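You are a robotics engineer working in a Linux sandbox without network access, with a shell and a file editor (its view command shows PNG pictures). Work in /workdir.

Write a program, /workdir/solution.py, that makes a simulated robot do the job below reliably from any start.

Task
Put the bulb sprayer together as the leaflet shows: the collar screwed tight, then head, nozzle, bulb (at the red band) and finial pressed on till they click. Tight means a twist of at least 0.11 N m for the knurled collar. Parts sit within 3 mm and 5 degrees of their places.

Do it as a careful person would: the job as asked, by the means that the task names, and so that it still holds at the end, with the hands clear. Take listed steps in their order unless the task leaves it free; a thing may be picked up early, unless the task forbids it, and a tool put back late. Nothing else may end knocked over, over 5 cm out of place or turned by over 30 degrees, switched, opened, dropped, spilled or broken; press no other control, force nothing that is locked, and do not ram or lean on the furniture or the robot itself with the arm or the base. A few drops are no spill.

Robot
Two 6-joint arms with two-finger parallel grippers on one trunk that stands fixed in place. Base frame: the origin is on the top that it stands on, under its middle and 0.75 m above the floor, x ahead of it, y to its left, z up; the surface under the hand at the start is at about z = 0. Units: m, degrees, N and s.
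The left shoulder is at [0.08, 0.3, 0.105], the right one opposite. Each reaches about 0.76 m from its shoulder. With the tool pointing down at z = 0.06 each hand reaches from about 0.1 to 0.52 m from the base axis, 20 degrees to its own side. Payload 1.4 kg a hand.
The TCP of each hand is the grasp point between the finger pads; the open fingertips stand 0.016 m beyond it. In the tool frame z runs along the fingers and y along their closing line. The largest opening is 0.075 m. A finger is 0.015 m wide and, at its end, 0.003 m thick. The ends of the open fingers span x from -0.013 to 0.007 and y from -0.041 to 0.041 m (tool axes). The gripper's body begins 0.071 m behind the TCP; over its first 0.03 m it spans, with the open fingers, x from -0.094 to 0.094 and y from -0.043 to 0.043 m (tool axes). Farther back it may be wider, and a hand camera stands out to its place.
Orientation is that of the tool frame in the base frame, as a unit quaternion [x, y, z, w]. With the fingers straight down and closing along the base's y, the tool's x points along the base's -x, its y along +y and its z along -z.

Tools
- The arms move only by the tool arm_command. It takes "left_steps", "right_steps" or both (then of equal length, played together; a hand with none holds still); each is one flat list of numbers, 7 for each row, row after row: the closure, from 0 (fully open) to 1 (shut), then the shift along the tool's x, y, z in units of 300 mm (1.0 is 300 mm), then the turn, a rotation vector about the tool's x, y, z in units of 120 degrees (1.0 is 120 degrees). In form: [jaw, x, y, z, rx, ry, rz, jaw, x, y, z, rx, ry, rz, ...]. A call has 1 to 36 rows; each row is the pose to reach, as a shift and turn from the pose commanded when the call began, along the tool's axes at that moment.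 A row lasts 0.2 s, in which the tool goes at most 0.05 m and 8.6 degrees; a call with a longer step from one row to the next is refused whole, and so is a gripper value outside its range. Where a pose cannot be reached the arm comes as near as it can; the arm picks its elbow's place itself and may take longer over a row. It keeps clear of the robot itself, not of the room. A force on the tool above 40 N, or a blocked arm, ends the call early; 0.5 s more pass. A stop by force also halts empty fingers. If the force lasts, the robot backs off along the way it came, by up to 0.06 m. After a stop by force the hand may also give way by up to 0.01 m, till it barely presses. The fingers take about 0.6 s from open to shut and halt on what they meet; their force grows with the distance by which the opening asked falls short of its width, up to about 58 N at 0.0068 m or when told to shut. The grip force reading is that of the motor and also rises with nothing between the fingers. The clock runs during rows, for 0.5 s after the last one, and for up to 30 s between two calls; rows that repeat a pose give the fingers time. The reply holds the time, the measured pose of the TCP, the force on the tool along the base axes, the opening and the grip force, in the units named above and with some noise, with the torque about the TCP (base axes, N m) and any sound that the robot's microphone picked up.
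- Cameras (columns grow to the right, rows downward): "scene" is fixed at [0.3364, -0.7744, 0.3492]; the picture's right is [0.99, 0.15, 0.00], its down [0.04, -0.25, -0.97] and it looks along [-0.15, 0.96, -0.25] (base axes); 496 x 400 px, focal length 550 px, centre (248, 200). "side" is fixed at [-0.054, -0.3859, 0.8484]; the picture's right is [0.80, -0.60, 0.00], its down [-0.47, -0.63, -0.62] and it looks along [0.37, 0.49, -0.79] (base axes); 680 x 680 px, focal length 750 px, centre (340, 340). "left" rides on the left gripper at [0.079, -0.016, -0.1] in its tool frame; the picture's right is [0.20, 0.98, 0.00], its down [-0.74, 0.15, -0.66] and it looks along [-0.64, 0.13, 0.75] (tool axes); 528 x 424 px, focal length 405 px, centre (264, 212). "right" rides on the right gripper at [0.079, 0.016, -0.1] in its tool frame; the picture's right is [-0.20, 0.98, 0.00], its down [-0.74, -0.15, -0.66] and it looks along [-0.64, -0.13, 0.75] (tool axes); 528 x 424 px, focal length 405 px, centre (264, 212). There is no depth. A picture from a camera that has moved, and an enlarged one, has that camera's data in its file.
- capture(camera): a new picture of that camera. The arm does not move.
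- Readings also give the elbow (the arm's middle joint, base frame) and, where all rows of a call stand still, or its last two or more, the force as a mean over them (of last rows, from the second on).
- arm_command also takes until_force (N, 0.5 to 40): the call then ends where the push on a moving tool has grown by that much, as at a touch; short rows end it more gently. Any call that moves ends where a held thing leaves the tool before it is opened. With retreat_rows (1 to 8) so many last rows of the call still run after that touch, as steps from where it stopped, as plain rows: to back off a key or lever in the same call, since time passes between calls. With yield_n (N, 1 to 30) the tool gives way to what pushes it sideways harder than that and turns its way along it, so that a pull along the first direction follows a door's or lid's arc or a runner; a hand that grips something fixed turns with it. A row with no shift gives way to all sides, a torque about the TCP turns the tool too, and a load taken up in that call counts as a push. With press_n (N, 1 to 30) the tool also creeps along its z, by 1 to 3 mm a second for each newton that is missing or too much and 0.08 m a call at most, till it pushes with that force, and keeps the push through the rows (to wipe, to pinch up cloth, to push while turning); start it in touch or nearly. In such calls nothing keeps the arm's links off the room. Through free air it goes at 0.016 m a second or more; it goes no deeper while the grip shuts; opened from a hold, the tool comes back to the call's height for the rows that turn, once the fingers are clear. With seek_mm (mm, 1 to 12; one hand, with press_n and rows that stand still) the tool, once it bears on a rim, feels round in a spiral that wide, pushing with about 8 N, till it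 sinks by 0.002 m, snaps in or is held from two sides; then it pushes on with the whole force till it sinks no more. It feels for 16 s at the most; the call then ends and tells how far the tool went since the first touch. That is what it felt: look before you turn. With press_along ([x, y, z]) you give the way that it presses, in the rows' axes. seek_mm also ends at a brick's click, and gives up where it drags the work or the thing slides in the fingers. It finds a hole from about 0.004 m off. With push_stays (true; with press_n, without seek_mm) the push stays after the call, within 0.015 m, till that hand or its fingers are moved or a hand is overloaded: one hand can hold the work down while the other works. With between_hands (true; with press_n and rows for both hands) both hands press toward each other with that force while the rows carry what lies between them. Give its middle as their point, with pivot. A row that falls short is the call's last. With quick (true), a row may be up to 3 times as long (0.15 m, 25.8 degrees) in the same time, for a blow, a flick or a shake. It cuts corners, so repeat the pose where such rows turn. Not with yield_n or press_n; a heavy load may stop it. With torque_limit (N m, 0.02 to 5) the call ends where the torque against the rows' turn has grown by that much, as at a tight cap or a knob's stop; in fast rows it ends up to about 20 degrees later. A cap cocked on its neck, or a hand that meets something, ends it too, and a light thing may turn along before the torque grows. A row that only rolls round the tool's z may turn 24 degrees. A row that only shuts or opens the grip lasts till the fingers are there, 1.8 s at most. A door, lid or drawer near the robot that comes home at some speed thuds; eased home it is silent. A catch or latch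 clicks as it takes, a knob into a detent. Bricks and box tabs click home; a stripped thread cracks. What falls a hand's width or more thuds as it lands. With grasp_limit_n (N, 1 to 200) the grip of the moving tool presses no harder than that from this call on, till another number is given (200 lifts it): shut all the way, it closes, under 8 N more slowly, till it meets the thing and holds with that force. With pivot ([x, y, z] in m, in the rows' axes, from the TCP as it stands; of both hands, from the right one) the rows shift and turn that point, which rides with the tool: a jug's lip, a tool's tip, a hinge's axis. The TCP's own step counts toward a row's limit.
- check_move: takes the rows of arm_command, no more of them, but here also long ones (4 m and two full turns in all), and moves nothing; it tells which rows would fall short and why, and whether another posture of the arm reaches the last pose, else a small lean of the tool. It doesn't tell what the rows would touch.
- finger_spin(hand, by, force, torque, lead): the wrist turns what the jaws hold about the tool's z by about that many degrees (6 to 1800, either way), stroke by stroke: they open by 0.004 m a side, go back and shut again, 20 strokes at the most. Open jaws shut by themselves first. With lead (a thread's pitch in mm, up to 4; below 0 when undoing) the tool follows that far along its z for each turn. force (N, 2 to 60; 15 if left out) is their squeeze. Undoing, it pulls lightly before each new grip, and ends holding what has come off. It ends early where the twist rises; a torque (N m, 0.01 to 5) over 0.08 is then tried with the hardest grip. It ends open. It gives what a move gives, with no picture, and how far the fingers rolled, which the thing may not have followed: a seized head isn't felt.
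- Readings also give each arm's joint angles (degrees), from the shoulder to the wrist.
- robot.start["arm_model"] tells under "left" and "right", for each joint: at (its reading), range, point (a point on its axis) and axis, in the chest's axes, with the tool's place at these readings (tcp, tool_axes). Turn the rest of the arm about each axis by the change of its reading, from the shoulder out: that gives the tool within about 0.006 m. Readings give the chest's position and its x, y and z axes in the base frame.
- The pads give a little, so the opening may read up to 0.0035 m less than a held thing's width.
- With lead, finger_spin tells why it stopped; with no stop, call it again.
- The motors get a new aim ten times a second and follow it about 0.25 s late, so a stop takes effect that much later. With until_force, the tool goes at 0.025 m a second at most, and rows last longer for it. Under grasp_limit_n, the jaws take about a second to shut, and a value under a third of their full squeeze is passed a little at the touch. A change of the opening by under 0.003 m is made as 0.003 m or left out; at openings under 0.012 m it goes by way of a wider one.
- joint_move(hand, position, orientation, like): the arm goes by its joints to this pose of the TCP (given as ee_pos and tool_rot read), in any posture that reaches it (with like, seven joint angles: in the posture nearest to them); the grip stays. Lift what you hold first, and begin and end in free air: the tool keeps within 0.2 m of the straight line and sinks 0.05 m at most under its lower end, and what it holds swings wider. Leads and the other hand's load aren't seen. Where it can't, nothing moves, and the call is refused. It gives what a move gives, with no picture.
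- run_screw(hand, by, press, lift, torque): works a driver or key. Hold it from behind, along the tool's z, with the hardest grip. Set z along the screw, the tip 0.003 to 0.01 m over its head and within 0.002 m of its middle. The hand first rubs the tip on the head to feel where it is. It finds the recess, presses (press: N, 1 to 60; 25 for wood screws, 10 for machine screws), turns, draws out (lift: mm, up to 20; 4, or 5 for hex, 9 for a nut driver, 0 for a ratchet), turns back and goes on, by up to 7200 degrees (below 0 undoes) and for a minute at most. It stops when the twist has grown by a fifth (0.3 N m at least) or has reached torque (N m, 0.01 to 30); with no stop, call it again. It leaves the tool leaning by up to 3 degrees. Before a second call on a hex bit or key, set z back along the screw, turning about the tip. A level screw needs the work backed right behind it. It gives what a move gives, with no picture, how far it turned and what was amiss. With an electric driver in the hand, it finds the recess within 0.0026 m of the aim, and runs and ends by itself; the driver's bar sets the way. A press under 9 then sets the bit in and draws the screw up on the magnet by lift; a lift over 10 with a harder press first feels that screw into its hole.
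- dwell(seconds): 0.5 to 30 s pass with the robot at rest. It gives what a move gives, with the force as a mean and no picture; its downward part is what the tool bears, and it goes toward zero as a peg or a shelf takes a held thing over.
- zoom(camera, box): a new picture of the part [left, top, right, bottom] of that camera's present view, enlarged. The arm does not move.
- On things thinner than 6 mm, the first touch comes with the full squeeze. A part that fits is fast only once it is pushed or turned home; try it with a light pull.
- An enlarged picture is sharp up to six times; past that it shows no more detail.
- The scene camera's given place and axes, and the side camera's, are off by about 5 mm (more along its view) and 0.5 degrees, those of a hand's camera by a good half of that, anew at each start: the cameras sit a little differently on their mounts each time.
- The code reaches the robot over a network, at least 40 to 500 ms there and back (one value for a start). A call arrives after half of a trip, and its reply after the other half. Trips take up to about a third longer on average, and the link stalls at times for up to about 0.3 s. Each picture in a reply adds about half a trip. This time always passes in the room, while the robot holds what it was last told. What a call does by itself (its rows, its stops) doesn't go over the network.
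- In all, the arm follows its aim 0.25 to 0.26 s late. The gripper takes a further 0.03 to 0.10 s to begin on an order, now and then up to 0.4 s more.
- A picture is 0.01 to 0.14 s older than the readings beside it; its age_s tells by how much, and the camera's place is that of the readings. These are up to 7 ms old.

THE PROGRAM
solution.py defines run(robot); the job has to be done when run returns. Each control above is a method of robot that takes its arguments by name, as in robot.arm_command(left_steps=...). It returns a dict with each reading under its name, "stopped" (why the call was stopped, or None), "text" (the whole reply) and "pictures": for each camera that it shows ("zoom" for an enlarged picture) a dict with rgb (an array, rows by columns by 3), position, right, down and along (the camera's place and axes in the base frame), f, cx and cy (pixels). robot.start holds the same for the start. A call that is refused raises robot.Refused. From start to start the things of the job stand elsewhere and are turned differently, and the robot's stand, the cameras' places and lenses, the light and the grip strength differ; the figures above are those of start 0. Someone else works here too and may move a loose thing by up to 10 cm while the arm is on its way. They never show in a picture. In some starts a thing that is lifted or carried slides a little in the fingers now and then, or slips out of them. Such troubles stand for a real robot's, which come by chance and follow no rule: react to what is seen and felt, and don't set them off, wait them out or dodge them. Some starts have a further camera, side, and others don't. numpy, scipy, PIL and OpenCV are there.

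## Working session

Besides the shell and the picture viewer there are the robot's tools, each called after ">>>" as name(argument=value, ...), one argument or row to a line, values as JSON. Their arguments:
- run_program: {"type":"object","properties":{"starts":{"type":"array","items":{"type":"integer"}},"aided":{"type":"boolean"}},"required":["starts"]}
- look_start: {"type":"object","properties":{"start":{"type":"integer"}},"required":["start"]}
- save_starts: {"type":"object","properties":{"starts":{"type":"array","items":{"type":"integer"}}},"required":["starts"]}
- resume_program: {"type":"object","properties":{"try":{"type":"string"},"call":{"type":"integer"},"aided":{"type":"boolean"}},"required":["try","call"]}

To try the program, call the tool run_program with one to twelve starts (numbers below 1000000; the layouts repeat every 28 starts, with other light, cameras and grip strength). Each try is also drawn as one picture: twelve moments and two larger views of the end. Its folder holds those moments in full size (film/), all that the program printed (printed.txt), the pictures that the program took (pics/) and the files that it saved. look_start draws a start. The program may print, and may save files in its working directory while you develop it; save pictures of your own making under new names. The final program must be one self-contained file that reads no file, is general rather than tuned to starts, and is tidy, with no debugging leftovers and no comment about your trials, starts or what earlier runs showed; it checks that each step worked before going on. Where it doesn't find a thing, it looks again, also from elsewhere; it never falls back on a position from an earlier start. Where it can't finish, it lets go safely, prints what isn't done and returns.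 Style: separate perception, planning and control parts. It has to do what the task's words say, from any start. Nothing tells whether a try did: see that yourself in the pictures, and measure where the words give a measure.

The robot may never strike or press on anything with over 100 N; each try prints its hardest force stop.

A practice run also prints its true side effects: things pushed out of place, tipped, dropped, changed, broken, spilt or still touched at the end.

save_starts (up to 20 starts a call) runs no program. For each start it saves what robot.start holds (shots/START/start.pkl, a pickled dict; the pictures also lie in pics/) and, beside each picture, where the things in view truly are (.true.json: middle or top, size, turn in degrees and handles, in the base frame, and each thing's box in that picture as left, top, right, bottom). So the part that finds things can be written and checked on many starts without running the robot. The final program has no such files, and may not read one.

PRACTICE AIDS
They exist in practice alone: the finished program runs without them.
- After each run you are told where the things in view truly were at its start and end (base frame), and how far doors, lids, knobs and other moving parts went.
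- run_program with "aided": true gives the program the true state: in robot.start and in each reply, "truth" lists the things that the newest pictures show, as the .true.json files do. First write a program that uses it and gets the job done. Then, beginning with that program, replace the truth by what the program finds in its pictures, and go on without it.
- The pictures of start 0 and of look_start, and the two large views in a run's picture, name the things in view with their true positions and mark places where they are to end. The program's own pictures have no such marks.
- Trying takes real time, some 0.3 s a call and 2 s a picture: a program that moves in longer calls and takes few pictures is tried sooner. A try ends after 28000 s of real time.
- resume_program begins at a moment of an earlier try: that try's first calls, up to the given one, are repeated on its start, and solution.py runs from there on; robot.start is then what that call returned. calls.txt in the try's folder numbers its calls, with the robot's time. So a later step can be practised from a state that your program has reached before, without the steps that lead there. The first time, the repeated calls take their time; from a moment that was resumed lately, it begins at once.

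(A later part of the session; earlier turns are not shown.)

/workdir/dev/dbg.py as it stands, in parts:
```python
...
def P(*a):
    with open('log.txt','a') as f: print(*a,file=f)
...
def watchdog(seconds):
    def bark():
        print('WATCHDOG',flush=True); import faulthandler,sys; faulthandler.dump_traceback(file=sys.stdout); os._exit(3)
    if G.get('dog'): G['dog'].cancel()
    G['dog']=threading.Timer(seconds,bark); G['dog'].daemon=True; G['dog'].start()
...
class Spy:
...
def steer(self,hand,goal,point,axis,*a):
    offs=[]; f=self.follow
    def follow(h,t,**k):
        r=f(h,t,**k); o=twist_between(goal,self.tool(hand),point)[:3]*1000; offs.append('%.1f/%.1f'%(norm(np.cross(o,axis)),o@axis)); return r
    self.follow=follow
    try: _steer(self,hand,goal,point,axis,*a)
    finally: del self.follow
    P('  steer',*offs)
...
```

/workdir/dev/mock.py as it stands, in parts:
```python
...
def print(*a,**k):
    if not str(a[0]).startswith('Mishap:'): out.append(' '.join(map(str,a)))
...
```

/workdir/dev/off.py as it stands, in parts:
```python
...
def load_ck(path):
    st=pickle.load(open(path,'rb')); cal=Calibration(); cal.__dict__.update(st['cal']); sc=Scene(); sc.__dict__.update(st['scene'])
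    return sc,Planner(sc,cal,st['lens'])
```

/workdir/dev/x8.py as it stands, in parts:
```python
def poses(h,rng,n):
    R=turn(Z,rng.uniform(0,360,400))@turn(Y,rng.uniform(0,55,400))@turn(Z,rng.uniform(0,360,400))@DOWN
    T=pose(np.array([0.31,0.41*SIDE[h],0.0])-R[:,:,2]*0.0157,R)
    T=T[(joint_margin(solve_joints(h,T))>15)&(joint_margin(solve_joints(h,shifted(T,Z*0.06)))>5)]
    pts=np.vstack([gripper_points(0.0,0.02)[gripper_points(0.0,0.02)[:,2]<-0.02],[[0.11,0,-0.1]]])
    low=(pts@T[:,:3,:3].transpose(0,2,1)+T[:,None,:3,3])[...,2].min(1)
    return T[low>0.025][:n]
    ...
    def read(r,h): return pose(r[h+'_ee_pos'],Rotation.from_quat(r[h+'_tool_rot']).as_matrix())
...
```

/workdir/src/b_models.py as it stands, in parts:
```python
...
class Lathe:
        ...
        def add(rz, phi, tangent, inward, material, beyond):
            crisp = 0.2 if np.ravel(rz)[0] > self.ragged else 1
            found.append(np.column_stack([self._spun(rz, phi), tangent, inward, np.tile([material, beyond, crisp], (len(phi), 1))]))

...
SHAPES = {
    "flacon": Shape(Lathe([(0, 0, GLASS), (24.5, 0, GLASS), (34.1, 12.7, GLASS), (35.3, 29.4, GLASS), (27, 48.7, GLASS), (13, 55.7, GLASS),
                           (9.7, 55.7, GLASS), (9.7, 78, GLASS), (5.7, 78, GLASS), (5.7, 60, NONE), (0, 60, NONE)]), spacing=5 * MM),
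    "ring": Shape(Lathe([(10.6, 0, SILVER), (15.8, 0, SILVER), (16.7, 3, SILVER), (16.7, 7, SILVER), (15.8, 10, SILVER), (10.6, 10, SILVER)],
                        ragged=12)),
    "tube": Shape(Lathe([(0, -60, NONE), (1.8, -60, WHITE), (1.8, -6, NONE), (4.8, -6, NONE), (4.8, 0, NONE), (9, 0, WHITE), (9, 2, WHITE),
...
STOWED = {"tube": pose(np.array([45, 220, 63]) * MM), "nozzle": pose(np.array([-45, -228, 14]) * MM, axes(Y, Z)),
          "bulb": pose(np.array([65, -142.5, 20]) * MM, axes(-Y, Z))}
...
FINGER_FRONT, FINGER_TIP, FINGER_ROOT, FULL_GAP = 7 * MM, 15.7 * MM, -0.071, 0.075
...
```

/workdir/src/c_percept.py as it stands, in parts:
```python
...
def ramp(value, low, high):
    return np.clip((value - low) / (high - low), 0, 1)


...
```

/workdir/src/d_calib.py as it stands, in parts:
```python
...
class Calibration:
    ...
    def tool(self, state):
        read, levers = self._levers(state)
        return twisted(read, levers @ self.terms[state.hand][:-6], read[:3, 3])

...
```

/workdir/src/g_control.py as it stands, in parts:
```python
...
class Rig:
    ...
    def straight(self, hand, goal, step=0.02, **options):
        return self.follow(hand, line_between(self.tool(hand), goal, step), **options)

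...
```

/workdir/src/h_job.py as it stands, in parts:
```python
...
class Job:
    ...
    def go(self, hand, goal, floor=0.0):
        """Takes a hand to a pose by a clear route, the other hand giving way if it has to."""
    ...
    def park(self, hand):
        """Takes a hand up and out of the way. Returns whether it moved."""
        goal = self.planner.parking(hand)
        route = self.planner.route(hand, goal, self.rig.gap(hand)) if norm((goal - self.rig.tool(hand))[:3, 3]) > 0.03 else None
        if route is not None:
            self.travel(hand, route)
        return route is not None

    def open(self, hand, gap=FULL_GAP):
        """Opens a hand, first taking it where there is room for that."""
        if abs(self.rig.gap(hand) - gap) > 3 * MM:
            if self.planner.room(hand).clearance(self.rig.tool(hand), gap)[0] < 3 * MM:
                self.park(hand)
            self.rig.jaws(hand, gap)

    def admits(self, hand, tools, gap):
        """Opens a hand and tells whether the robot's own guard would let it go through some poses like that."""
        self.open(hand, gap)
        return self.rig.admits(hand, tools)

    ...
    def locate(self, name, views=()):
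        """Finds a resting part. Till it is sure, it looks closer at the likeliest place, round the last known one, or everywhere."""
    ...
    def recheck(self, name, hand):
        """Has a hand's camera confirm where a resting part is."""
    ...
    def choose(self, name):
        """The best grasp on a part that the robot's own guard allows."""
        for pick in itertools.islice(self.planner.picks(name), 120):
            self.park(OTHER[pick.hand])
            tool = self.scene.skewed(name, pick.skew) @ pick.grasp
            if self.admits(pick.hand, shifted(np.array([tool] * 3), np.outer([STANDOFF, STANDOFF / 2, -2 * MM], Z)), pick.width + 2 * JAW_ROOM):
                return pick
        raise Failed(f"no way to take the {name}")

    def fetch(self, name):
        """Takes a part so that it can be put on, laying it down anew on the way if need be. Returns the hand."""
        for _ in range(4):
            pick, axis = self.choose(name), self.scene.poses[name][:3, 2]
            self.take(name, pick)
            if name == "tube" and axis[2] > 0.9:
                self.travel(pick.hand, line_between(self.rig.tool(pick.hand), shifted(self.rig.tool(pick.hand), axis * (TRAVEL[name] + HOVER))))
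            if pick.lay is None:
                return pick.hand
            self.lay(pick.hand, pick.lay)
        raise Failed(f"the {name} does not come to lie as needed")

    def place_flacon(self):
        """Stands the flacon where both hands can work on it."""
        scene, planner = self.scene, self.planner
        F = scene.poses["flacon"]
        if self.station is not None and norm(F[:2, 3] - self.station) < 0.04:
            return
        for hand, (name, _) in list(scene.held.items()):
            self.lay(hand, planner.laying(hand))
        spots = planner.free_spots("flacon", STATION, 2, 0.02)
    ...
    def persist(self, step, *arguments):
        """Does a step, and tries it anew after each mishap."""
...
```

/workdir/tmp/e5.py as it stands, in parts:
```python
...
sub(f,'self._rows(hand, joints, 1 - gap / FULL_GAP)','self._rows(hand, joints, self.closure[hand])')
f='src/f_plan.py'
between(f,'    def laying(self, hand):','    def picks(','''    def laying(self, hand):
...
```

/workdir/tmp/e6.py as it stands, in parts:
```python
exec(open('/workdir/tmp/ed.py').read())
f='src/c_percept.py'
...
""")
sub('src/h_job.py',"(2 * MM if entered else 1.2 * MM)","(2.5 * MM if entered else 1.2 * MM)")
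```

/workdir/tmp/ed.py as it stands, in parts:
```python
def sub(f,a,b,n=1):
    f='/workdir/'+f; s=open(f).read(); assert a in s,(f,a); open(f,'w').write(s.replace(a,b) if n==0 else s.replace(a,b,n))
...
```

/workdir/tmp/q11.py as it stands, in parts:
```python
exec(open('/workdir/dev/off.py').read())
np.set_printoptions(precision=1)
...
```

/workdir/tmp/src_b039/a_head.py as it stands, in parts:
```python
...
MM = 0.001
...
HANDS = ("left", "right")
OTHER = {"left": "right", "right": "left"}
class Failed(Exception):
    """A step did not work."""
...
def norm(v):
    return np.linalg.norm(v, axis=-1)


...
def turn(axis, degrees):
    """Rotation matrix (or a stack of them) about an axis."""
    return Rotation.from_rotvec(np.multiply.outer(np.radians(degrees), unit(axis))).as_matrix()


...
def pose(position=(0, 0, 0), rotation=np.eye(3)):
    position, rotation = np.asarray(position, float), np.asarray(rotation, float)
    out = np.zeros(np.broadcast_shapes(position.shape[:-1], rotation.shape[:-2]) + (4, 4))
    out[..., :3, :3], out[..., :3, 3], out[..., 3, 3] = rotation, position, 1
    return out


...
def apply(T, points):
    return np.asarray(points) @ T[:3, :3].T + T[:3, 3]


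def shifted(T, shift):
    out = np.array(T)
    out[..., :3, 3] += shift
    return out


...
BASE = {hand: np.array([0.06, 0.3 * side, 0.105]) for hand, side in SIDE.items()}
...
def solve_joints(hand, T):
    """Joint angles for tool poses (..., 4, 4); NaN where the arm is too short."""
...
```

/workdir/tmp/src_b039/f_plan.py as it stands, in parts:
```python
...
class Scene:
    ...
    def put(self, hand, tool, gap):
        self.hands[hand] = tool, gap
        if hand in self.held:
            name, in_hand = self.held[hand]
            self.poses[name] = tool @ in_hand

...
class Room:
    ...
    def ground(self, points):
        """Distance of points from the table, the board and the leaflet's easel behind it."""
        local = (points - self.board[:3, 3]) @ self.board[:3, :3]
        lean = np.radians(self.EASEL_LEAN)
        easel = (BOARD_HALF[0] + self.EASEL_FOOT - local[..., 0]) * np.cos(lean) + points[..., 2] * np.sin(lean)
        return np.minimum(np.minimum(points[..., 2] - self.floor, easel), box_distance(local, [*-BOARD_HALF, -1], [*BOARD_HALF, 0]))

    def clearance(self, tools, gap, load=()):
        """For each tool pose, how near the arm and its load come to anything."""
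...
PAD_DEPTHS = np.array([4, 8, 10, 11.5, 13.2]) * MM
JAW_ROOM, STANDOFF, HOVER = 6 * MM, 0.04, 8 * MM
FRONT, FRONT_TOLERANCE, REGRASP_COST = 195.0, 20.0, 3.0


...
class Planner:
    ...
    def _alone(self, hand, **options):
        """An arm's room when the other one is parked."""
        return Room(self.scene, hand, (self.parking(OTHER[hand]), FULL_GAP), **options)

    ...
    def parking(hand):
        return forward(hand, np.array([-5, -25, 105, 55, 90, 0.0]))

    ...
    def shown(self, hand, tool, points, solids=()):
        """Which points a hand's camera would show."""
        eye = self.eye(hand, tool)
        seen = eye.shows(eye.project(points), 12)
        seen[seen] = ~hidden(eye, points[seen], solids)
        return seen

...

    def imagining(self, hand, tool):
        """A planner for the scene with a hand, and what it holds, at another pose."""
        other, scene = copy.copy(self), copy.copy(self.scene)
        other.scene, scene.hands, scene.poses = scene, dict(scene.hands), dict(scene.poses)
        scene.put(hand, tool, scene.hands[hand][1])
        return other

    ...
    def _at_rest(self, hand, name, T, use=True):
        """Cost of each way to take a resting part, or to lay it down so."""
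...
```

```bash
cd /workdir; python3 - <<'E'
exec(open('tmp/ed.py').read())
sub('src/f_plan.py','''JAW_ROOM, STANDOFF, HOVER = 6 * MM, 0.04, 8 * MM
''','''JAW_ROOM, STANDOFF, HOVER = 6 * MM, 0.04, 8 * MM
SHOVE, SHOVE_GAP = 0.055, 6 * MM
''')
s=open('src/f_plan.py').read().rstrip('\n')+'''

    def shoves(self, name):
        """Strokes with which nearly shut fingertips can push a part over its top to where it is easier to take,
        the best first. Each is a hand, its first pose and the shift."""
        T, shape, found = self.scene.poses[name], SHAPES[name], []
        hull, middle, width = apply(T, shape.hull), apply(T, shape.centre), SHOVE_GAP - 2 * JAW_ROOM
        R = Rotation.from_quat(self.random.normal(size=(6000, 4))).as_matrix()
        R = R[R[:, 2, 2] < -0.55]
        for hand, way in itertools.product(HANDS, turn(Z, np.arange(0, 360, 30)) @ self.scene.board[:3, 0]):
            room = self._alone(hand, skip=[name])
            if room.ground(hull + way * SHOVE).min() < room.ground(hull).min() - 2 * MM:
                continue
            firsts = pose(middle + way * (((hull - middle) @ way).min() - 0.013) - R[:, :, 2] * (FINGER_TIP - 2 * MM), R)
            costs = self.costs(self._alone(hand), firsts, width, Z * STANDOFF, shut=False)
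            costs += self.costs(room, shifted(firsts, way * (SHOVE + 8 * MM)), width, -way * SHOVE, np.isfinite(costs), False)
            if np.isfinite(costs).any():
                from_feet = min(norm((middle + way * SHOVE - foot)[:2]) for foot in BASE.values())
                costs += min(self._at_rest(h, name, shifted(T, way * SHOVE)).min() for h in HANDS) + 6 * ramp(from_feet, 0.12, 0.06)
                found += [(costs[k], hand, firsts[k], way) for k in np.argsort(costs)[:40] if np.isfinite(costs[k])]
        for _, hand, first, way in sorted(found, key=lambda option: option[0]):
            above = shifted(first, Z * STANDOFF)
            if self.imagining(hand, above, SHOVE_GAP).shown(hand, above, hull).mean() > 0.7:
                yield hand, first, way * (SHOVE + 8 * MM)
'''
open('src/f_plan.py','w').write(s)
sub('src/f_plan.py','''    def imagining(self, hand, tool):
        """A planner for the scene with a hand, and what it holds, at another pose."""''','''    def imagining(self, hand, tool, gap=None):
        """A planner for the scene with a hand, and what it holds, at another pose and perhaps opened otherwise."""''')
sub('src/f_plan.py','scene.put(hand, tool, scene.hands[hand][1])','scene.put(hand, tool, gap or scene.hands[hand][1])')
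sub('src/h_job.py','''        """The best grasp on a part that the robot's own guard allows."""''','''        """The best grasp on a part that the robot's own guard allows, or None."""''')
sub('src/h_job.py','''                return pick
        raise Failed(f"no way to take the {name}")
''','''                return pick
        return None

    def shove(self, name):
        """Pushes a part that can't be taken where it lies to a freer place, and finds it again."""
        scene, rig = self.scene, self.rig
        for hand, first, shift in itertools.islice(self.planner.shoves(name), 0 if name in STOWED else 120):
            self.park(OTHER[hand])
            if self.admits(hand, shifted(np.array([first] * 4), [Z * STANDOFF, 0 * Z, shift / 2, shift]), SHOVE_GAP):
                break
        else:
            raise Failed(f"no way to take the {name}")
        self.go(hand, shifted(first, Z * STANDOFF))
        before = apply(scene.poses[name], SHAPES[name].centre)
        self.recheck(name, hand)
        first = shifted(first, apply(scene.poses[name], SHAPES[name].centre) - before)
        rig.straight(hand, shifted(first, Z * 5 * MM), until_force=9)
        rig.steer(hand, first, first[:3, 3], Z, 1.5 * MM, 1.5 * MM, 3)
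        rig.straight(hand, shifted(first, shift), step=5 * MM, until_force=9)
        scene.poses[name] = shifted(scene.poses[name], (rig.tool(hand) - first)[:3, 3] * [1, 1, 0])
        self.doubted.add(name)
        self.locate(name)
''')
sub('src/h_job.py','''        """Takes a part so that it can be put on, laying it down anew on the way if need be. Returns the hand."""
        for _ in range(4):
            pick, axis = self.choose(name), self.scene.poses[name][:3, 2]
''','''        """Takes a part so that it can be put on, shifting it or laying it down anew on the way if need be. Returns the hand."""
        for _ in range(5):
            pick, axis = self.choose(name), self.scene.poses[name][:3, 2]
            if pick is None:
                self.shove(name)
                continue
''')
E
cat > tmp/q12.py <<'E'
exec(open('/workdir/dev/off.py').read())
np.set_printoptions(precision=2)
sc,pl=load_ck('runs/037_start59/ck_fitbulb.pkl')
for h in HANDS: sc.put(h,pl.parking(h),FULL_GAP)
t=time.time(); L=list(pl.shoves('finial')); print(len(L),time.time()-t)
for h,T,w in L[:25]+L[25::10]: print(h,w[:2]*1000,T[:3,2],T[:3,0],solve_joints(h,T).round(),(pl._alone(h).clearance(T,SHOVE_GAP)*1000))
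E
timeout 200 python3 tmp/q12.py
```

```text
31 0.9518263339996338
left [ -1.69 -62.98] [-0.36 -0.15 -0.92] [-0.74 -0.55  0.38] [-19.  -3. 142.  65.  89.  16.] [4.16]
left [ -1.69 -62.98] [-0.36 -0.37 -0.86] [-0.47 -0.72  0.51] [-34.   4. 141.  66.  84.  20.] [3.69]
left [ -1.69 -62.98] [-0.11  0.4  -0.91] [-0.93 -0.36 -0.05] [ 19. -19. 148.  65. 110.  44.] [3.93]
left [ -1.69 -62.98] [-0.38  0.29 -0.88] [-0.71 -0.69  0.08] [  4.  -5. 142.  68. 105.  51.] [3.36]
left [ -1.69 -62.98] [-0.38 -0.28 -0.88] [-0.29 -0.87  0.4 ] [-32.  -0. 142.  67.  88.  36.] [3.23]
left [ -1.69 -62.98] [-0.28  0.46 -0.84] [-0.88 -0.47  0.03] [ 18.  -5. 143.  68. 110.  51.] [2.63]
left [ -1.69 -62.98] [-0.36  0.4  -0.84] [-0.73 -0.68 -0.01] [ 11.  -4. 142.  69. 109.  59.] [2.47]
left [ 1.69 62.98] [-0.36  0.04 -0.93] [-0.4   0.9   0.19] [ 30.  -7. 141.  65.  81. -35.] [3.84]
left [ -1.69 -62.98] [-0.13  0.58 -0.81] [-0.96 -0.28 -0.05] [ 31.  -7. 146.  68. 115.  54.] [1.88]
left [ 1.69 62.98] [-0.38  0.04 -0.92] [-0.16  0.98  0.11] [ 33.  -7. 142.  66.  80. -49.] [3.93]
left [ 1.69 62.98] [-0.11  0.4  -0.91] [-0.93 -0.36 -0.05] [ 37. -11. 143.  67. 105.  62.] [3.93]
left [ 1.69 62.98] [-0.44 -0.12 -0.89] [-0.4   0.91  0.07] [ 21.  -5. 141.  67.  74. -48.] [3.73]
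left [ 1.69 62.98] [-0.41  0.04 -0.91] [-0.05  1.    0.07] [ 33.  -7. 141.  67.  79. -55.] [3.93]
left [ 1.69 62.98] [-0.36  0.22 -0.91] [-0.23  0.92  0.31] [ 40.  -0. 139.  66.  86. -34.] [3.43]
left [ 1.69 62.98] [-0.44  0.13 -0.89] [-0.4   0.86  0.32] [ 32.   2. 138.  67.  83. -31.] [3.17]
left [ 1.69 62.98] [-0.37  0.26 -0.89] [-0.09  0.95  0.31] [ 43.   1. 138.  67.  86. -39.] [3.22]
left [ 1.69 62.98] [-0.49 -0.22 -0.84] [-0.37  0.93 -0.02] [ 15.  -2. 140.  69.  70. -58.] [3.55]
left [ 1.69 62.98] [-0.23  0.35 -0.91] [-0.8  -0.61 -0.03] [ 29.  -9. 142.  69. 101.  69.] [3.99]
left [ 1.69 62.98] [-0.38  0.29 -0.88] [-0.71 -0.69  0.08] [ 21.  -2. 140.  70.  98.  66.] [3.57]
left [ -1.69 -62.98] [-0.35  0.54 -0.77] [-0.85 -0.52  0.03] [ 21.   3. 140.  70. 112.  58.] [0.85]
left [ 1.69 62.98] [-0.51 -0.23 -0.83] [-0.33  0.94 -0.06] [ 14.  -2. 140.  69.  70. -62.] [3.2]
left [ -1.69 -62.98] [-0.28  0.58 -0.76] [-0.89 -0.45 -0.02] [ 25.   2. 142.  70. 114.  60.] [0.58]
left [ 1.69 62.98] [-0.44 -0.4  -0.81] [-0.67  0.74 -0.  ] [  2.  -1. 142.  68.  66. -52.] [0.51]
left [-32.96 -53.69] [-0.38  0.04 -0.92] [-0.16  0.98  0.11] [ 16.  -9. 143.  68.  86. -65.] [3.93]
left [-32.96 -53.69] [-0.28  0.46 -0.84] [-0.88 -0.47  0.03] [ 18.  -2. 141.  67. 111.  51.] [3.53]
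left [-32.96 -53.69] [-0.38  0.29 -0.88] [-0.71 -0.69  0.08] [  5.  -2. 140.  68. 105.  52.] [3.57]
```

```bash
cd /workdir; sed -i 's/self.random.normal(size=(6000, 4))/self.random.normal(size=(24000, 4))/' src/f_plan.py; cat > dev/x11.py <<'E'
def run(robot):
    watchdog(600)
    job=Job(Spy(robot))
    try:
        job.persist(Job.survey,job)
        P('natural pick:',job.choose('finial') is not None)
        job.persist(Job.shove,job,'finial')
        job.persist(Job.fetch,job,'finial')
        print('fetched')
    except Exception: P(traceback.format_exc()); print('CRASH',traceback.format_exc().splitlines()[-1])
E
dev/mk.sh dev/dbg.py dev/x9.py dev/x11.py
```

```text
2502 solution.py
```

>>> run_program(
  starts=[59,3,31],
)

```text
start 59: the program did not end by itself; ended at 736 s after 461 calls; force stops 0; side effects: none; picture: runs/041_start59/film.png
truly, at the start (base frame, m): cut glass flacon middle [0.248, 0.08, 0.048], turned 142.0 degrees; fluted neck ring middle [0.19, -0.05, 0.014], turned 25.0 degrees; dip tube middle [0.308, 0.27, 0.052], turned -90.0 degrees; knurled collar middle [0.319, 0.196, 0.017], turned 66.0 degrees; spray head middle [0.125, -0.118, 0.008], turned -79.0 degrees; spray nozzle middle [0.218, -0.161, 0.023], turned 166.0 degrees; netted bulb middle [0.328, -0.134, 0.029], turned 92.0 degrees; enamel finial middle [0.119, 0.285, 0.008], turned -169.0 degrees; sprayer leaflet middle [0.509, 0.087, 0.133], turned -92.0 degrees; sprayer kit board middle [0.263, 0.05, 0.036], turned -90.0 degrees
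truly, at the end (base frame, m): cut glass flacon middle [0.248, 0.08, 0.048], turned 142.0 degrees; fluted neck ring middle [0.19, -0.05, 0.014], turned 25.0 degrees; dip tube middle [0.308, 0.27, 0.052], turned -90.0 degrees; knurled collar middle [0.319, 0.196, 0.017], turned 66.0 degrees; spray head middle [0.125, -0.118, 0.008], turned -79.0 degrees; spray nozzle middle [0.218, -0.161, 0.023], turned 166.0 degrees; netted bulb middle [0.328, -0.134, 0.029], turned 92.0 degrees; enamel finial middle [0.109, 0.241, 0.008], turned 108.0 degrees; sprayer leaflet middle [0.509, 0.087, 0.133], turned -92.0 degrees; sprayer kit board middle [0.263, 0.05, 0.036], turned -90.0 degrees
Mishap: the finial is not where it was.
Mishap: the finial is not where it was.
WATCHDOG
Current thread 0x00007fe1ef7fe6c0 (most recent call first):
  File "solution.py", line 2358 in bark

Thread 0x00007fe2078d1780 (most recent call first):
  File "solution.py", line 1192 in from_arm
  File "solution.py", line 1200 in clearance
  File "solution.py", line 1479 in costs
  File "solution.py", line 1494 in _at_rest
  File "solution.py", line 1637 in _rests
  File "solution.py", line 1614 in picks
  File "solution.py", line 2069 in choose
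  File "solution.py", line 2099 in fetch
  File "solution.py", line 2470 in f
  File "solution.py", line 2314 in persist
  File "solution.py", line 2477 in _
  File "solution.py", line 2438 in <lambda>
  File "solution.py", line 2500 in run
  File "<frozen runpy>", line 88 in _run_code
  File "<frozen runpy>", line 203 in _run_module_as_main

start 3: the program ran to its end; ended at 625 s after 301 calls; force stops 0; side effects: none; picture: runs/041_start3/film.png
truly, at the start (base frame, m): cut glass flacon middle [0.248, 0.08, 0.048], turned 142.0 degrees; fluted neck ring middle [0.19, -0.05, 0.014], turned 25.0 degrees; dip tube middle [0.308, 0.27, 0.052], turned -90.0 degrees; knurled collar middle [0.319, 0.196, 0.017], turned 66.0 degrees; spray head middle [0.125, -0.118, 0.008], turned -79.0 degrees; spray nozzle middle [0.218, -0.161, 0.023], turned 166.0 degrees; netted bulb middle [0.328, -0.134, 0.029], turned 92.0 degrees; enamel finial middle [0.119, 0.285, 0.008], turned -169.0 degrees; sprayer leaflet middle [0.509, 0.087, 0.133], turned -92.0 degrees; sprayer kit board middle [0.263, 0.05, 0.036], turned -90.0 degrees
truly, at the end (base frame, m): cut glass flacon middle [0.248, 0.08, 0.048], turned 142.0 degrees; fluted neck ring middle [0.19, -0.05, 0.014], turned 25.0 degrees; dip tube middle [0.308, 0.27, 0.052], turned -90.0 degrees; knurled collar middle [0.319, 0.196, 0.017], turned 66.0 degrees; spray head middle [0.125, -0.118, 0.008], turned -79.0 degrees; spray nozzle middle [0.218, -0.161, 0.023], turned 166.0 degrees; netted bulb middle [0.328, -0.134, 0.029], turned 92.0 degrees; enamel finial middle [0.119, 0.285, 0.008], turned -169.0 degrees; sprayer kit board middle [0.263, 0.05, 0.036], turned -90.0 degrees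; sprayer leaflet middle [0.509, 0.087, 0.133], turned -92.0 degrees
Mishap: the finial is not where it was.
Mishap: the finial is not where it was.
Mishap: the finial can't be found.
Mishap: the left hand stopped on its way: out of reach.
Mishap: the left hand stopped on its way: out of reach.
Mishap: the left hand stopped on its way: out of reach.
CRASH <run_path>.Failed: it failed too often

start 31: the program ran to its end; ended at 615 s after 417 calls; force stops 0; side effects: at finial is still touched; picture: runs/041_start31/film.png
truly, at the start (base frame, m): cut glass flacon middle [0.248, 0.08, 0.048], turned 142.0 degrees; fluted neck ring middle [0.19, -0.05, 0.014], turned 25.0 degrees; dip tube middle [0.308, 0.27, 0.052], turned -90.0 degrees; knurled collar middle [0.319, 0.196, 0.017], turned 66.0 degrees; spray head middle [0.125, -0.118, 0.008], turned -79.0 degrees; spray nozzle middle [0.218, -0.161, 0.023], turned 166.0 degrees; netted bulb middle [0.328, -0.134, 0.029], turned 92.0 degrees; enamel finial middle [0.119, 0.285, 0.008], turned -169.0 degrees; sprayer leaflet middle [0.509, 0.087, 0.133], turned -92.0 degrees; sprayer kit board middle [0.263, 0.05, 0.036], turned -90.0 degrees
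truly, at the end (base frame, m): cut glass flacon middle [0.248, 0.08, 0.048], turned 142.0 degrees; fluted neck ring middle [0.19, -0.05, 0.014], turned 25.0 degrees; dip tube middle [0.308, 0.27, 0.052], turned -90.0 degrees; knurled collar middle [0.319, 0.196, 0.017], turned 66.0 degrees; spray head middle [0.125, -0.118, 0.008], turned -79.0 degrees; spray nozzle middle [0.218, -0.161, 0.023], turned 166.0 degrees; netted bulb middle [0.328, -0.134, 0.029], turned 92.0 degrees; enamel finial middle [0.109, 0.205, 0.009], turned 123.0 degrees; sprayer kit board middle [0.263, 0.05, 0.036], turned -90.0 degrees; alembic kit board middle [0.204, 0.084, -0.317], turned -90.0 degrees; sprayer leaflet middle [0.509, 0.087, 0.133], turned -92.0 degrees
Mishap: the finial is not where it was.
Mishap: the finial is not where it was.
Mishap: the finial is not where it was.
fetched
```

```bash
cd /workdir; ls runs | tail -8; cat dev/mk.sh; wc -l src/*; cat dev/x9.py dev/full.py dev/dbg.py
```

```text
039_start111
039_start91
039_start96
039_start97
040_start3
041_start3
041_start31
041_start59
#!/bin/bash
# usage: mk.sh [extra files...]  -> solution.py
cd /workdir; cat src/[a-z]_*.py "$@" > solution.py; python3 -m py_compile solution.py && wc -l solution.py
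   191 src/a_head.py
   244 src/b_models.py
   310 src/c_percept.py
   188 src/d_calib.py
   128 src/e_find.py
   599 src/f_plan.py
   198 src/g_control.py
   488 src/h_job.py
  2346 total
import traceback
def P(*a,**k):
    with open('log.txt','a') as f: print(*a,file=f,**k)
def wrap(cls,name):
    def deco(f):
        old=getattr(cls,name); setattr(cls,name,lambda *a,**k: f(old,*a,**k))
    return deco
@wrap(Rig,'push')
def _(old,r,h,way,point,most,brace=None):
    s=r.send; T0=r.tool(h); tr=[]
    def send(j,**k):
        o=s(j,**k); d=(r.tool(h)-T0)[:3,3]*1000; tr.append('%.0fN %.1f/%.1f'%(-r.force(h)@way,d@way,norm(np.cross(d,way)))); return o
    r.send=send
    try: return old(r,h,way,point,most,brace)
    finally: del r.send; P('    push to',most,':',', '.join(tr))
@wrap(Rig,'screw')
def _(old,r,h,*a):
    q=r.states[h].q[5]; o=old(r,h,*a); P('  turned %.0f'%abs(r.states[h].q[5]-q),o); return o
@wrap(Finder,'_fit')
def _(old,s,n,m,T,v,o):
    r,T=old(s,n,m,T,v,o); P('    cand %s %d,%d t%d r%.2f v%d'%(n,*(apply(T,SHAPES[n].centre)[:2]*1000),angle_between(T[:3,2],Z),r,len(v))); return r,T
@wrap(Finder,'find')
def _(old,s,n,*a):
    G['verbose']=False
    try: r,T=old(s,n,*a)
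    finally: G['verbose']=True
    P('  locate',n,'%.2f'%r,None if T is None else T[:3,3]*1000,len(s.views))
    if len(s.views)!=16: dump_views(s.views[-10:],'views_%s_%d.pkl'%(n,G['calls']))
    elif n=='flacon': dump_views(s.views,'survey.pkl')
    return r,T
@wrap(Job,'measure')
def _(old,job,h,n): old(job,h,n); off(job,n)
@wrap(Job,'take')
def _(old,job,n,p):
    P('take',n,p.hand,'lean %.0f'%np.degrees(np.arctan2(np.hypot(*p.grasp[:2,2])*np.sign(p.grasp[2,0]),-p.grasp[2,2])),'LAY' if p.lay is not None else '','#%d'%G['calls']); old(job,n,p)
def logged(step):
    def f(job,*a,**k):
        try: return step(job,*a,**k)
        except Exception as e:
            P('MISHAP #%d'%G['calls'],repr(e),'|',' < '.join('%s:%d'%(f.name,f.lineno) for f in traceback.extract_tb(e.__traceback__)[::-1][:6])); save(job,'mishap%d'%G['calls']); raise
    return f
Job.regroup=logged(Job.regroup)
@wrap(Job,'persist')
def _(old,job,step,*a):
    old(job,logged(step),*a); save(job,step.__name__+''.join(a[1:])); P('   cpu %.0f'%time.process_time())
_run=run
_pair=fit_pair
def fit_pair(views,bodies,others,hinge,as_taken):
    names={id(s):n for n,s in SHAPES.items()}; pack=lambda L:[(names[id(s)],T) for s,T in L]
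    pickle.dump(dict(views=[dict(rgb=v.rgb,f=v.f,middle=v.middle,pose=v.pose,grippers=v.grippers,balls=v.balls,state=v.state.__dict__) for v in views],
        bodies=[dict(b.__dict__,members=pack(b.members)) for b in bodies],others=pack(others),hinge=hinge,as_taken=as_taken),open('pair%03d.pkl'%G['calls'],'wb'))
    G['verbose']=False; n=G['n']; vb=views[1].pose
    try: out=_pair(views,bodies,others,hinge,as_taken)
    finally: G['verbose']=True
    P('  pair%03d x%d'%(G['calls'],G['n']-n),*['%s d%s a%.1f s%.2f c%.2f;'%(_name(b),twist_between(p.pose,b.pose,b.centre)[:3]*1000,np.degrees(norm(twist_between(p.pose,b.pose,b.centre)[3:])),b.support,b.colour) for b,p in zip(out,bodies)],end='')
    cv2.imwrite('pair%03d.jpg'%G['calls'],np.hstack([_draw(v,out,others) for v in views])[:,:,::-1]); return out
@wrap(Rig,'jaws')
def _(old,r,h,gap,**k):
    old(r,h,gap,**k)
    if gap==0: P('  shut',h,'%.1f'%(r.gap(h)*1000),'#%d'%G['calls'])
def run(robot):
    watchdog(2400)
    try: _run(Spy(robot))
    except Exception: P(traceback.format_exc()); print('CRASH',traceback.format_exc().splitlines()[-1])


# ---------------- dev hooks
import os,pickle,time,glob
np.set_printoptions(precision=1,suppress=True,linewidth=200)
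G=dict(n=0,calls=0,truth={},job=None,verbose=True,t0=time.time())
def P(*a):
    with open('log.txt','a') as f: print(*a,file=f)
import threading
def watchdog(seconds):
    def bark():
        print('WATCHDOG',flush=True); import faulthandler,sys; faulthandler.dump_traceback(file=sys.stdout); os._exit(3)
    if G.get('dog'): G['dog'].cancel()
    G['dog']=threading.Timer(seconds,bark); G['dog'].daemon=True; G['dog'].start()
watchdog(420)
def _draw(view,bodies,others=()):
    im=view.rgb.copy(); solids=[s for b in bodies for s in b.solids()]+list(others)
    for b,c in zip(bodies,[(0,255,0),(0,255,255),(255,0,255)]):
        for u in Outline(view,b,solids,160).pixels: cv2.circle(im,tuple(int(x) for x in np.rint(u*16)),13,c,-1,cv2.LINE_AA,4)
    return im
def _name(b): return [n for n,s in SHAPES.items() if s is b.members[0][0]][0]
_fit=fit_bodies
def fit_bodies(views,bodies,others=(),*a,**k):
    before=[b.pose for b in bodies]; vb=[v.pose for v in views]
    _fit(views,bodies,others,*a,**k); G['n']+=1
    if not G['verbose']: return
    P('  fit%03d'%G['n'],*['%s d%s a%.1f s%.2f c%.2f;'%(_name(b),twist_between(p,b.pose,b.centre)[:3]*1000,np.degrees(norm(twist_between(p,b.pose,b.centre)[3:])),b.support,b.colour) for b,p in zip(bodies,before)],
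      'views',*[twist_between(p,v.pose,bodies[0].centre)[:3]*1000 for p,v in zip(vb[1:],views[1:])])
    cv2.imwrite('fit%03d_%s.jpg'%(G['n'],_name(bodies[0])),np.hstack([_draw(v,bodies,others) for v in views[:4]])[:,:,::-1])
class Spy:
    def __init__(s,robot): s._r=robot; s.start=robot.start; s.Refused=robot.Refused; s._note(robot.start)
    def _note(s,r):
        for t in r.get('truth') or []: G['truth'][t['name'].split()[-1]]=t
    def __getattr__(s,name):
        def f(**k):
            G['calls']+=1
            try: r=getattr(s._r,name)(**k)
            except s._r.Refused as e: P('REFUSED',name,e); G['calls']-=1; raise
            s._note(r)
            if name=='check_move': P('   #%d check'%G['calls'],r['text'].replace('\n',' | ')[:260])
            elif name not in('zoom','capture'):
                extra=[l[:90] if 'changed by as much' in l else l for l in r['text'].split('\n') if l and not l.startswith(('left_','right_','time_s','chest','left joints','right joints','stops so far'))]
                opts={a:b for a,b in k.items() if not a.endswith('_steps') and a not in('position','orientation','press_along')}
                if (opts and opts!={'until_force':9}) or extra or r['stopped']:
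                    hs=[k['hand']] if 'hand' in k else [h for h in HANDS if h+'_steps' in k]
                    P('   #%d %.0fs'%(G['calls'],r['time_s']),name,opts,*['%s F%s T%s gap%.1f'%(h[0],np.array(r[h+'_ft_force']),r[h+'_ft_torque'],r[h+'_finger_gap']*1000) for h in hs],'STOP' if r['stopped'] else '',' | '.join(extra)[:400])
            return r
        return f
def truth_rel(*names):
    T=G['truth']; f=np.array(T['flacon']['centre'])-Z*0.039
    P('  TRUTH flacon',f*1000,T['flacon']['yaw'],T['flacon']['tilt'],*['%s %s y%s t%s;'%(n,(np.array(T[n]['centre'])-f)*1000,T[n]['yaw'],T[n]['tilt']) for n in names if n in T])
def from_truth(job):
    T=G['truth']; sc=job.scene; B=sc.board; tb=T['board']; M=B@inverse(pose([*tb['centre'][:2],BOARD_TOP],turn(Z,tb['yaw']+90)))
    sc.poses['tube']=B@pose(np.array([45,220,63])*MM); sc.poses['nozzle']=B@pose(np.array([-45,-228,14])*MM,axes(Y,Z)); sc.poses['bulb']=B@pose(np.array([65,-142.5,20])*MM,axes(-Y,Z))
    for n in ['flacon','ring','collar','head','finial']:
        S=SHAPES[n]; c=apply(M,T[n]['centre']); t=T[n]['tilt']; best=(-1,None)
        W=[v for v in job.views if v.shows(v.project(c),25)]
        for R in [turn(Z,a)@turn(X,t)@turn(Z,f) for a in (range(0,360,10) if t%180 else [0]) for f in ((0,180) if n=='head' else (0,))]:
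            b=Body([(S,np.eye(4))],pose(c-R@S.centre,R),information(3*MM,5 if t%180 else 0.1),reach=4*MM)
            s=np.sum([colour_match(v,b,[]) for v in W[:4]],0); s=s[1]/max(s[0],1)
            if s>best[0]: best=(s,b)
        b=best[1]; first=[v.pose for v in W]
        if t%180: fit_bodies(W[:4],[b])
        for v,p in zip(W,first): v.pose=p
        sc.poses[n]=shifted(b.pose,-Z*Room(sc,'left').ground(apply(b.pose,S.hull)).min())
def save(job,tag):
    st=dict(cal=job.calibration.__dict__,scene=job.scene.__dict__,closure=job.rig.closure,ways=job.rig.ways,calls=G['calls'],n=G['n'],truth=G['truth'],
            lens={h:job.planner.lenses[h] for h in HANDS},extra=G.get('extra'),job={k:v for k,v in job.__dict__.items() if k in('doubted','widths','taken','station','turned')})
    pickle.dump(st,open('ck_%s.pkl'%tag,'wb')); P('== checkpoint',tag,'call',G['calls'],'real %.0fs'%(time.time()-G['t0']))
def restore(robot,path):
    st=pickle.load(open(path,'rb')); robot.start=dict(robot.start,pictures=st['lens']); job=Job(robot)
    job.calibration.__dict__.update(st['cal']); job.scene.__dict__.update(st['scene']); job.rig.closure=st['closure']; job.rig.ways=st['ways']
    G.update(calls=st['calls'],n=st['n'],extra=st.get('extra')); G['truth']=dict(st['truth'],**G['truth']); job.__dict__.update(st.get('job',{})); job.rig.update(); return job
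def dump_views(views,name):
    pickle.dump([dict(rgb=v.rgb,f=v.f,middle=v.middle,pose=v.pose,grippers=v.grippers,balls=v.balls,state=v.state.__dict__) for v in views],open(name,'wb'))
_steer=Rig.steer
def steer(self,hand,goal,point,axis,*a):
    offs=[]; f=self.follow
    def follow(h,t,**k):
        r=f(h,t,**k); o=twist_between(goal,self.tool(hand),point)[:3]*1000; offs.append('%.1f/%.1f'%(norm(np.cross(o,axis)),o@axis)); return r
    self.follow=follow
    try: _steer(self,hand,goal,point,axis,*a)
    finally: del self.follow
    P('  steer',*offs)
Rig.steer=steer
def off(job,n): P('  off',n,job.scene.short_of_seat(n)*1000,'angle %.1f'%angle_between(job.scene.poses[n][:3,2],job.scene.seat(n)[:3,2]))
```

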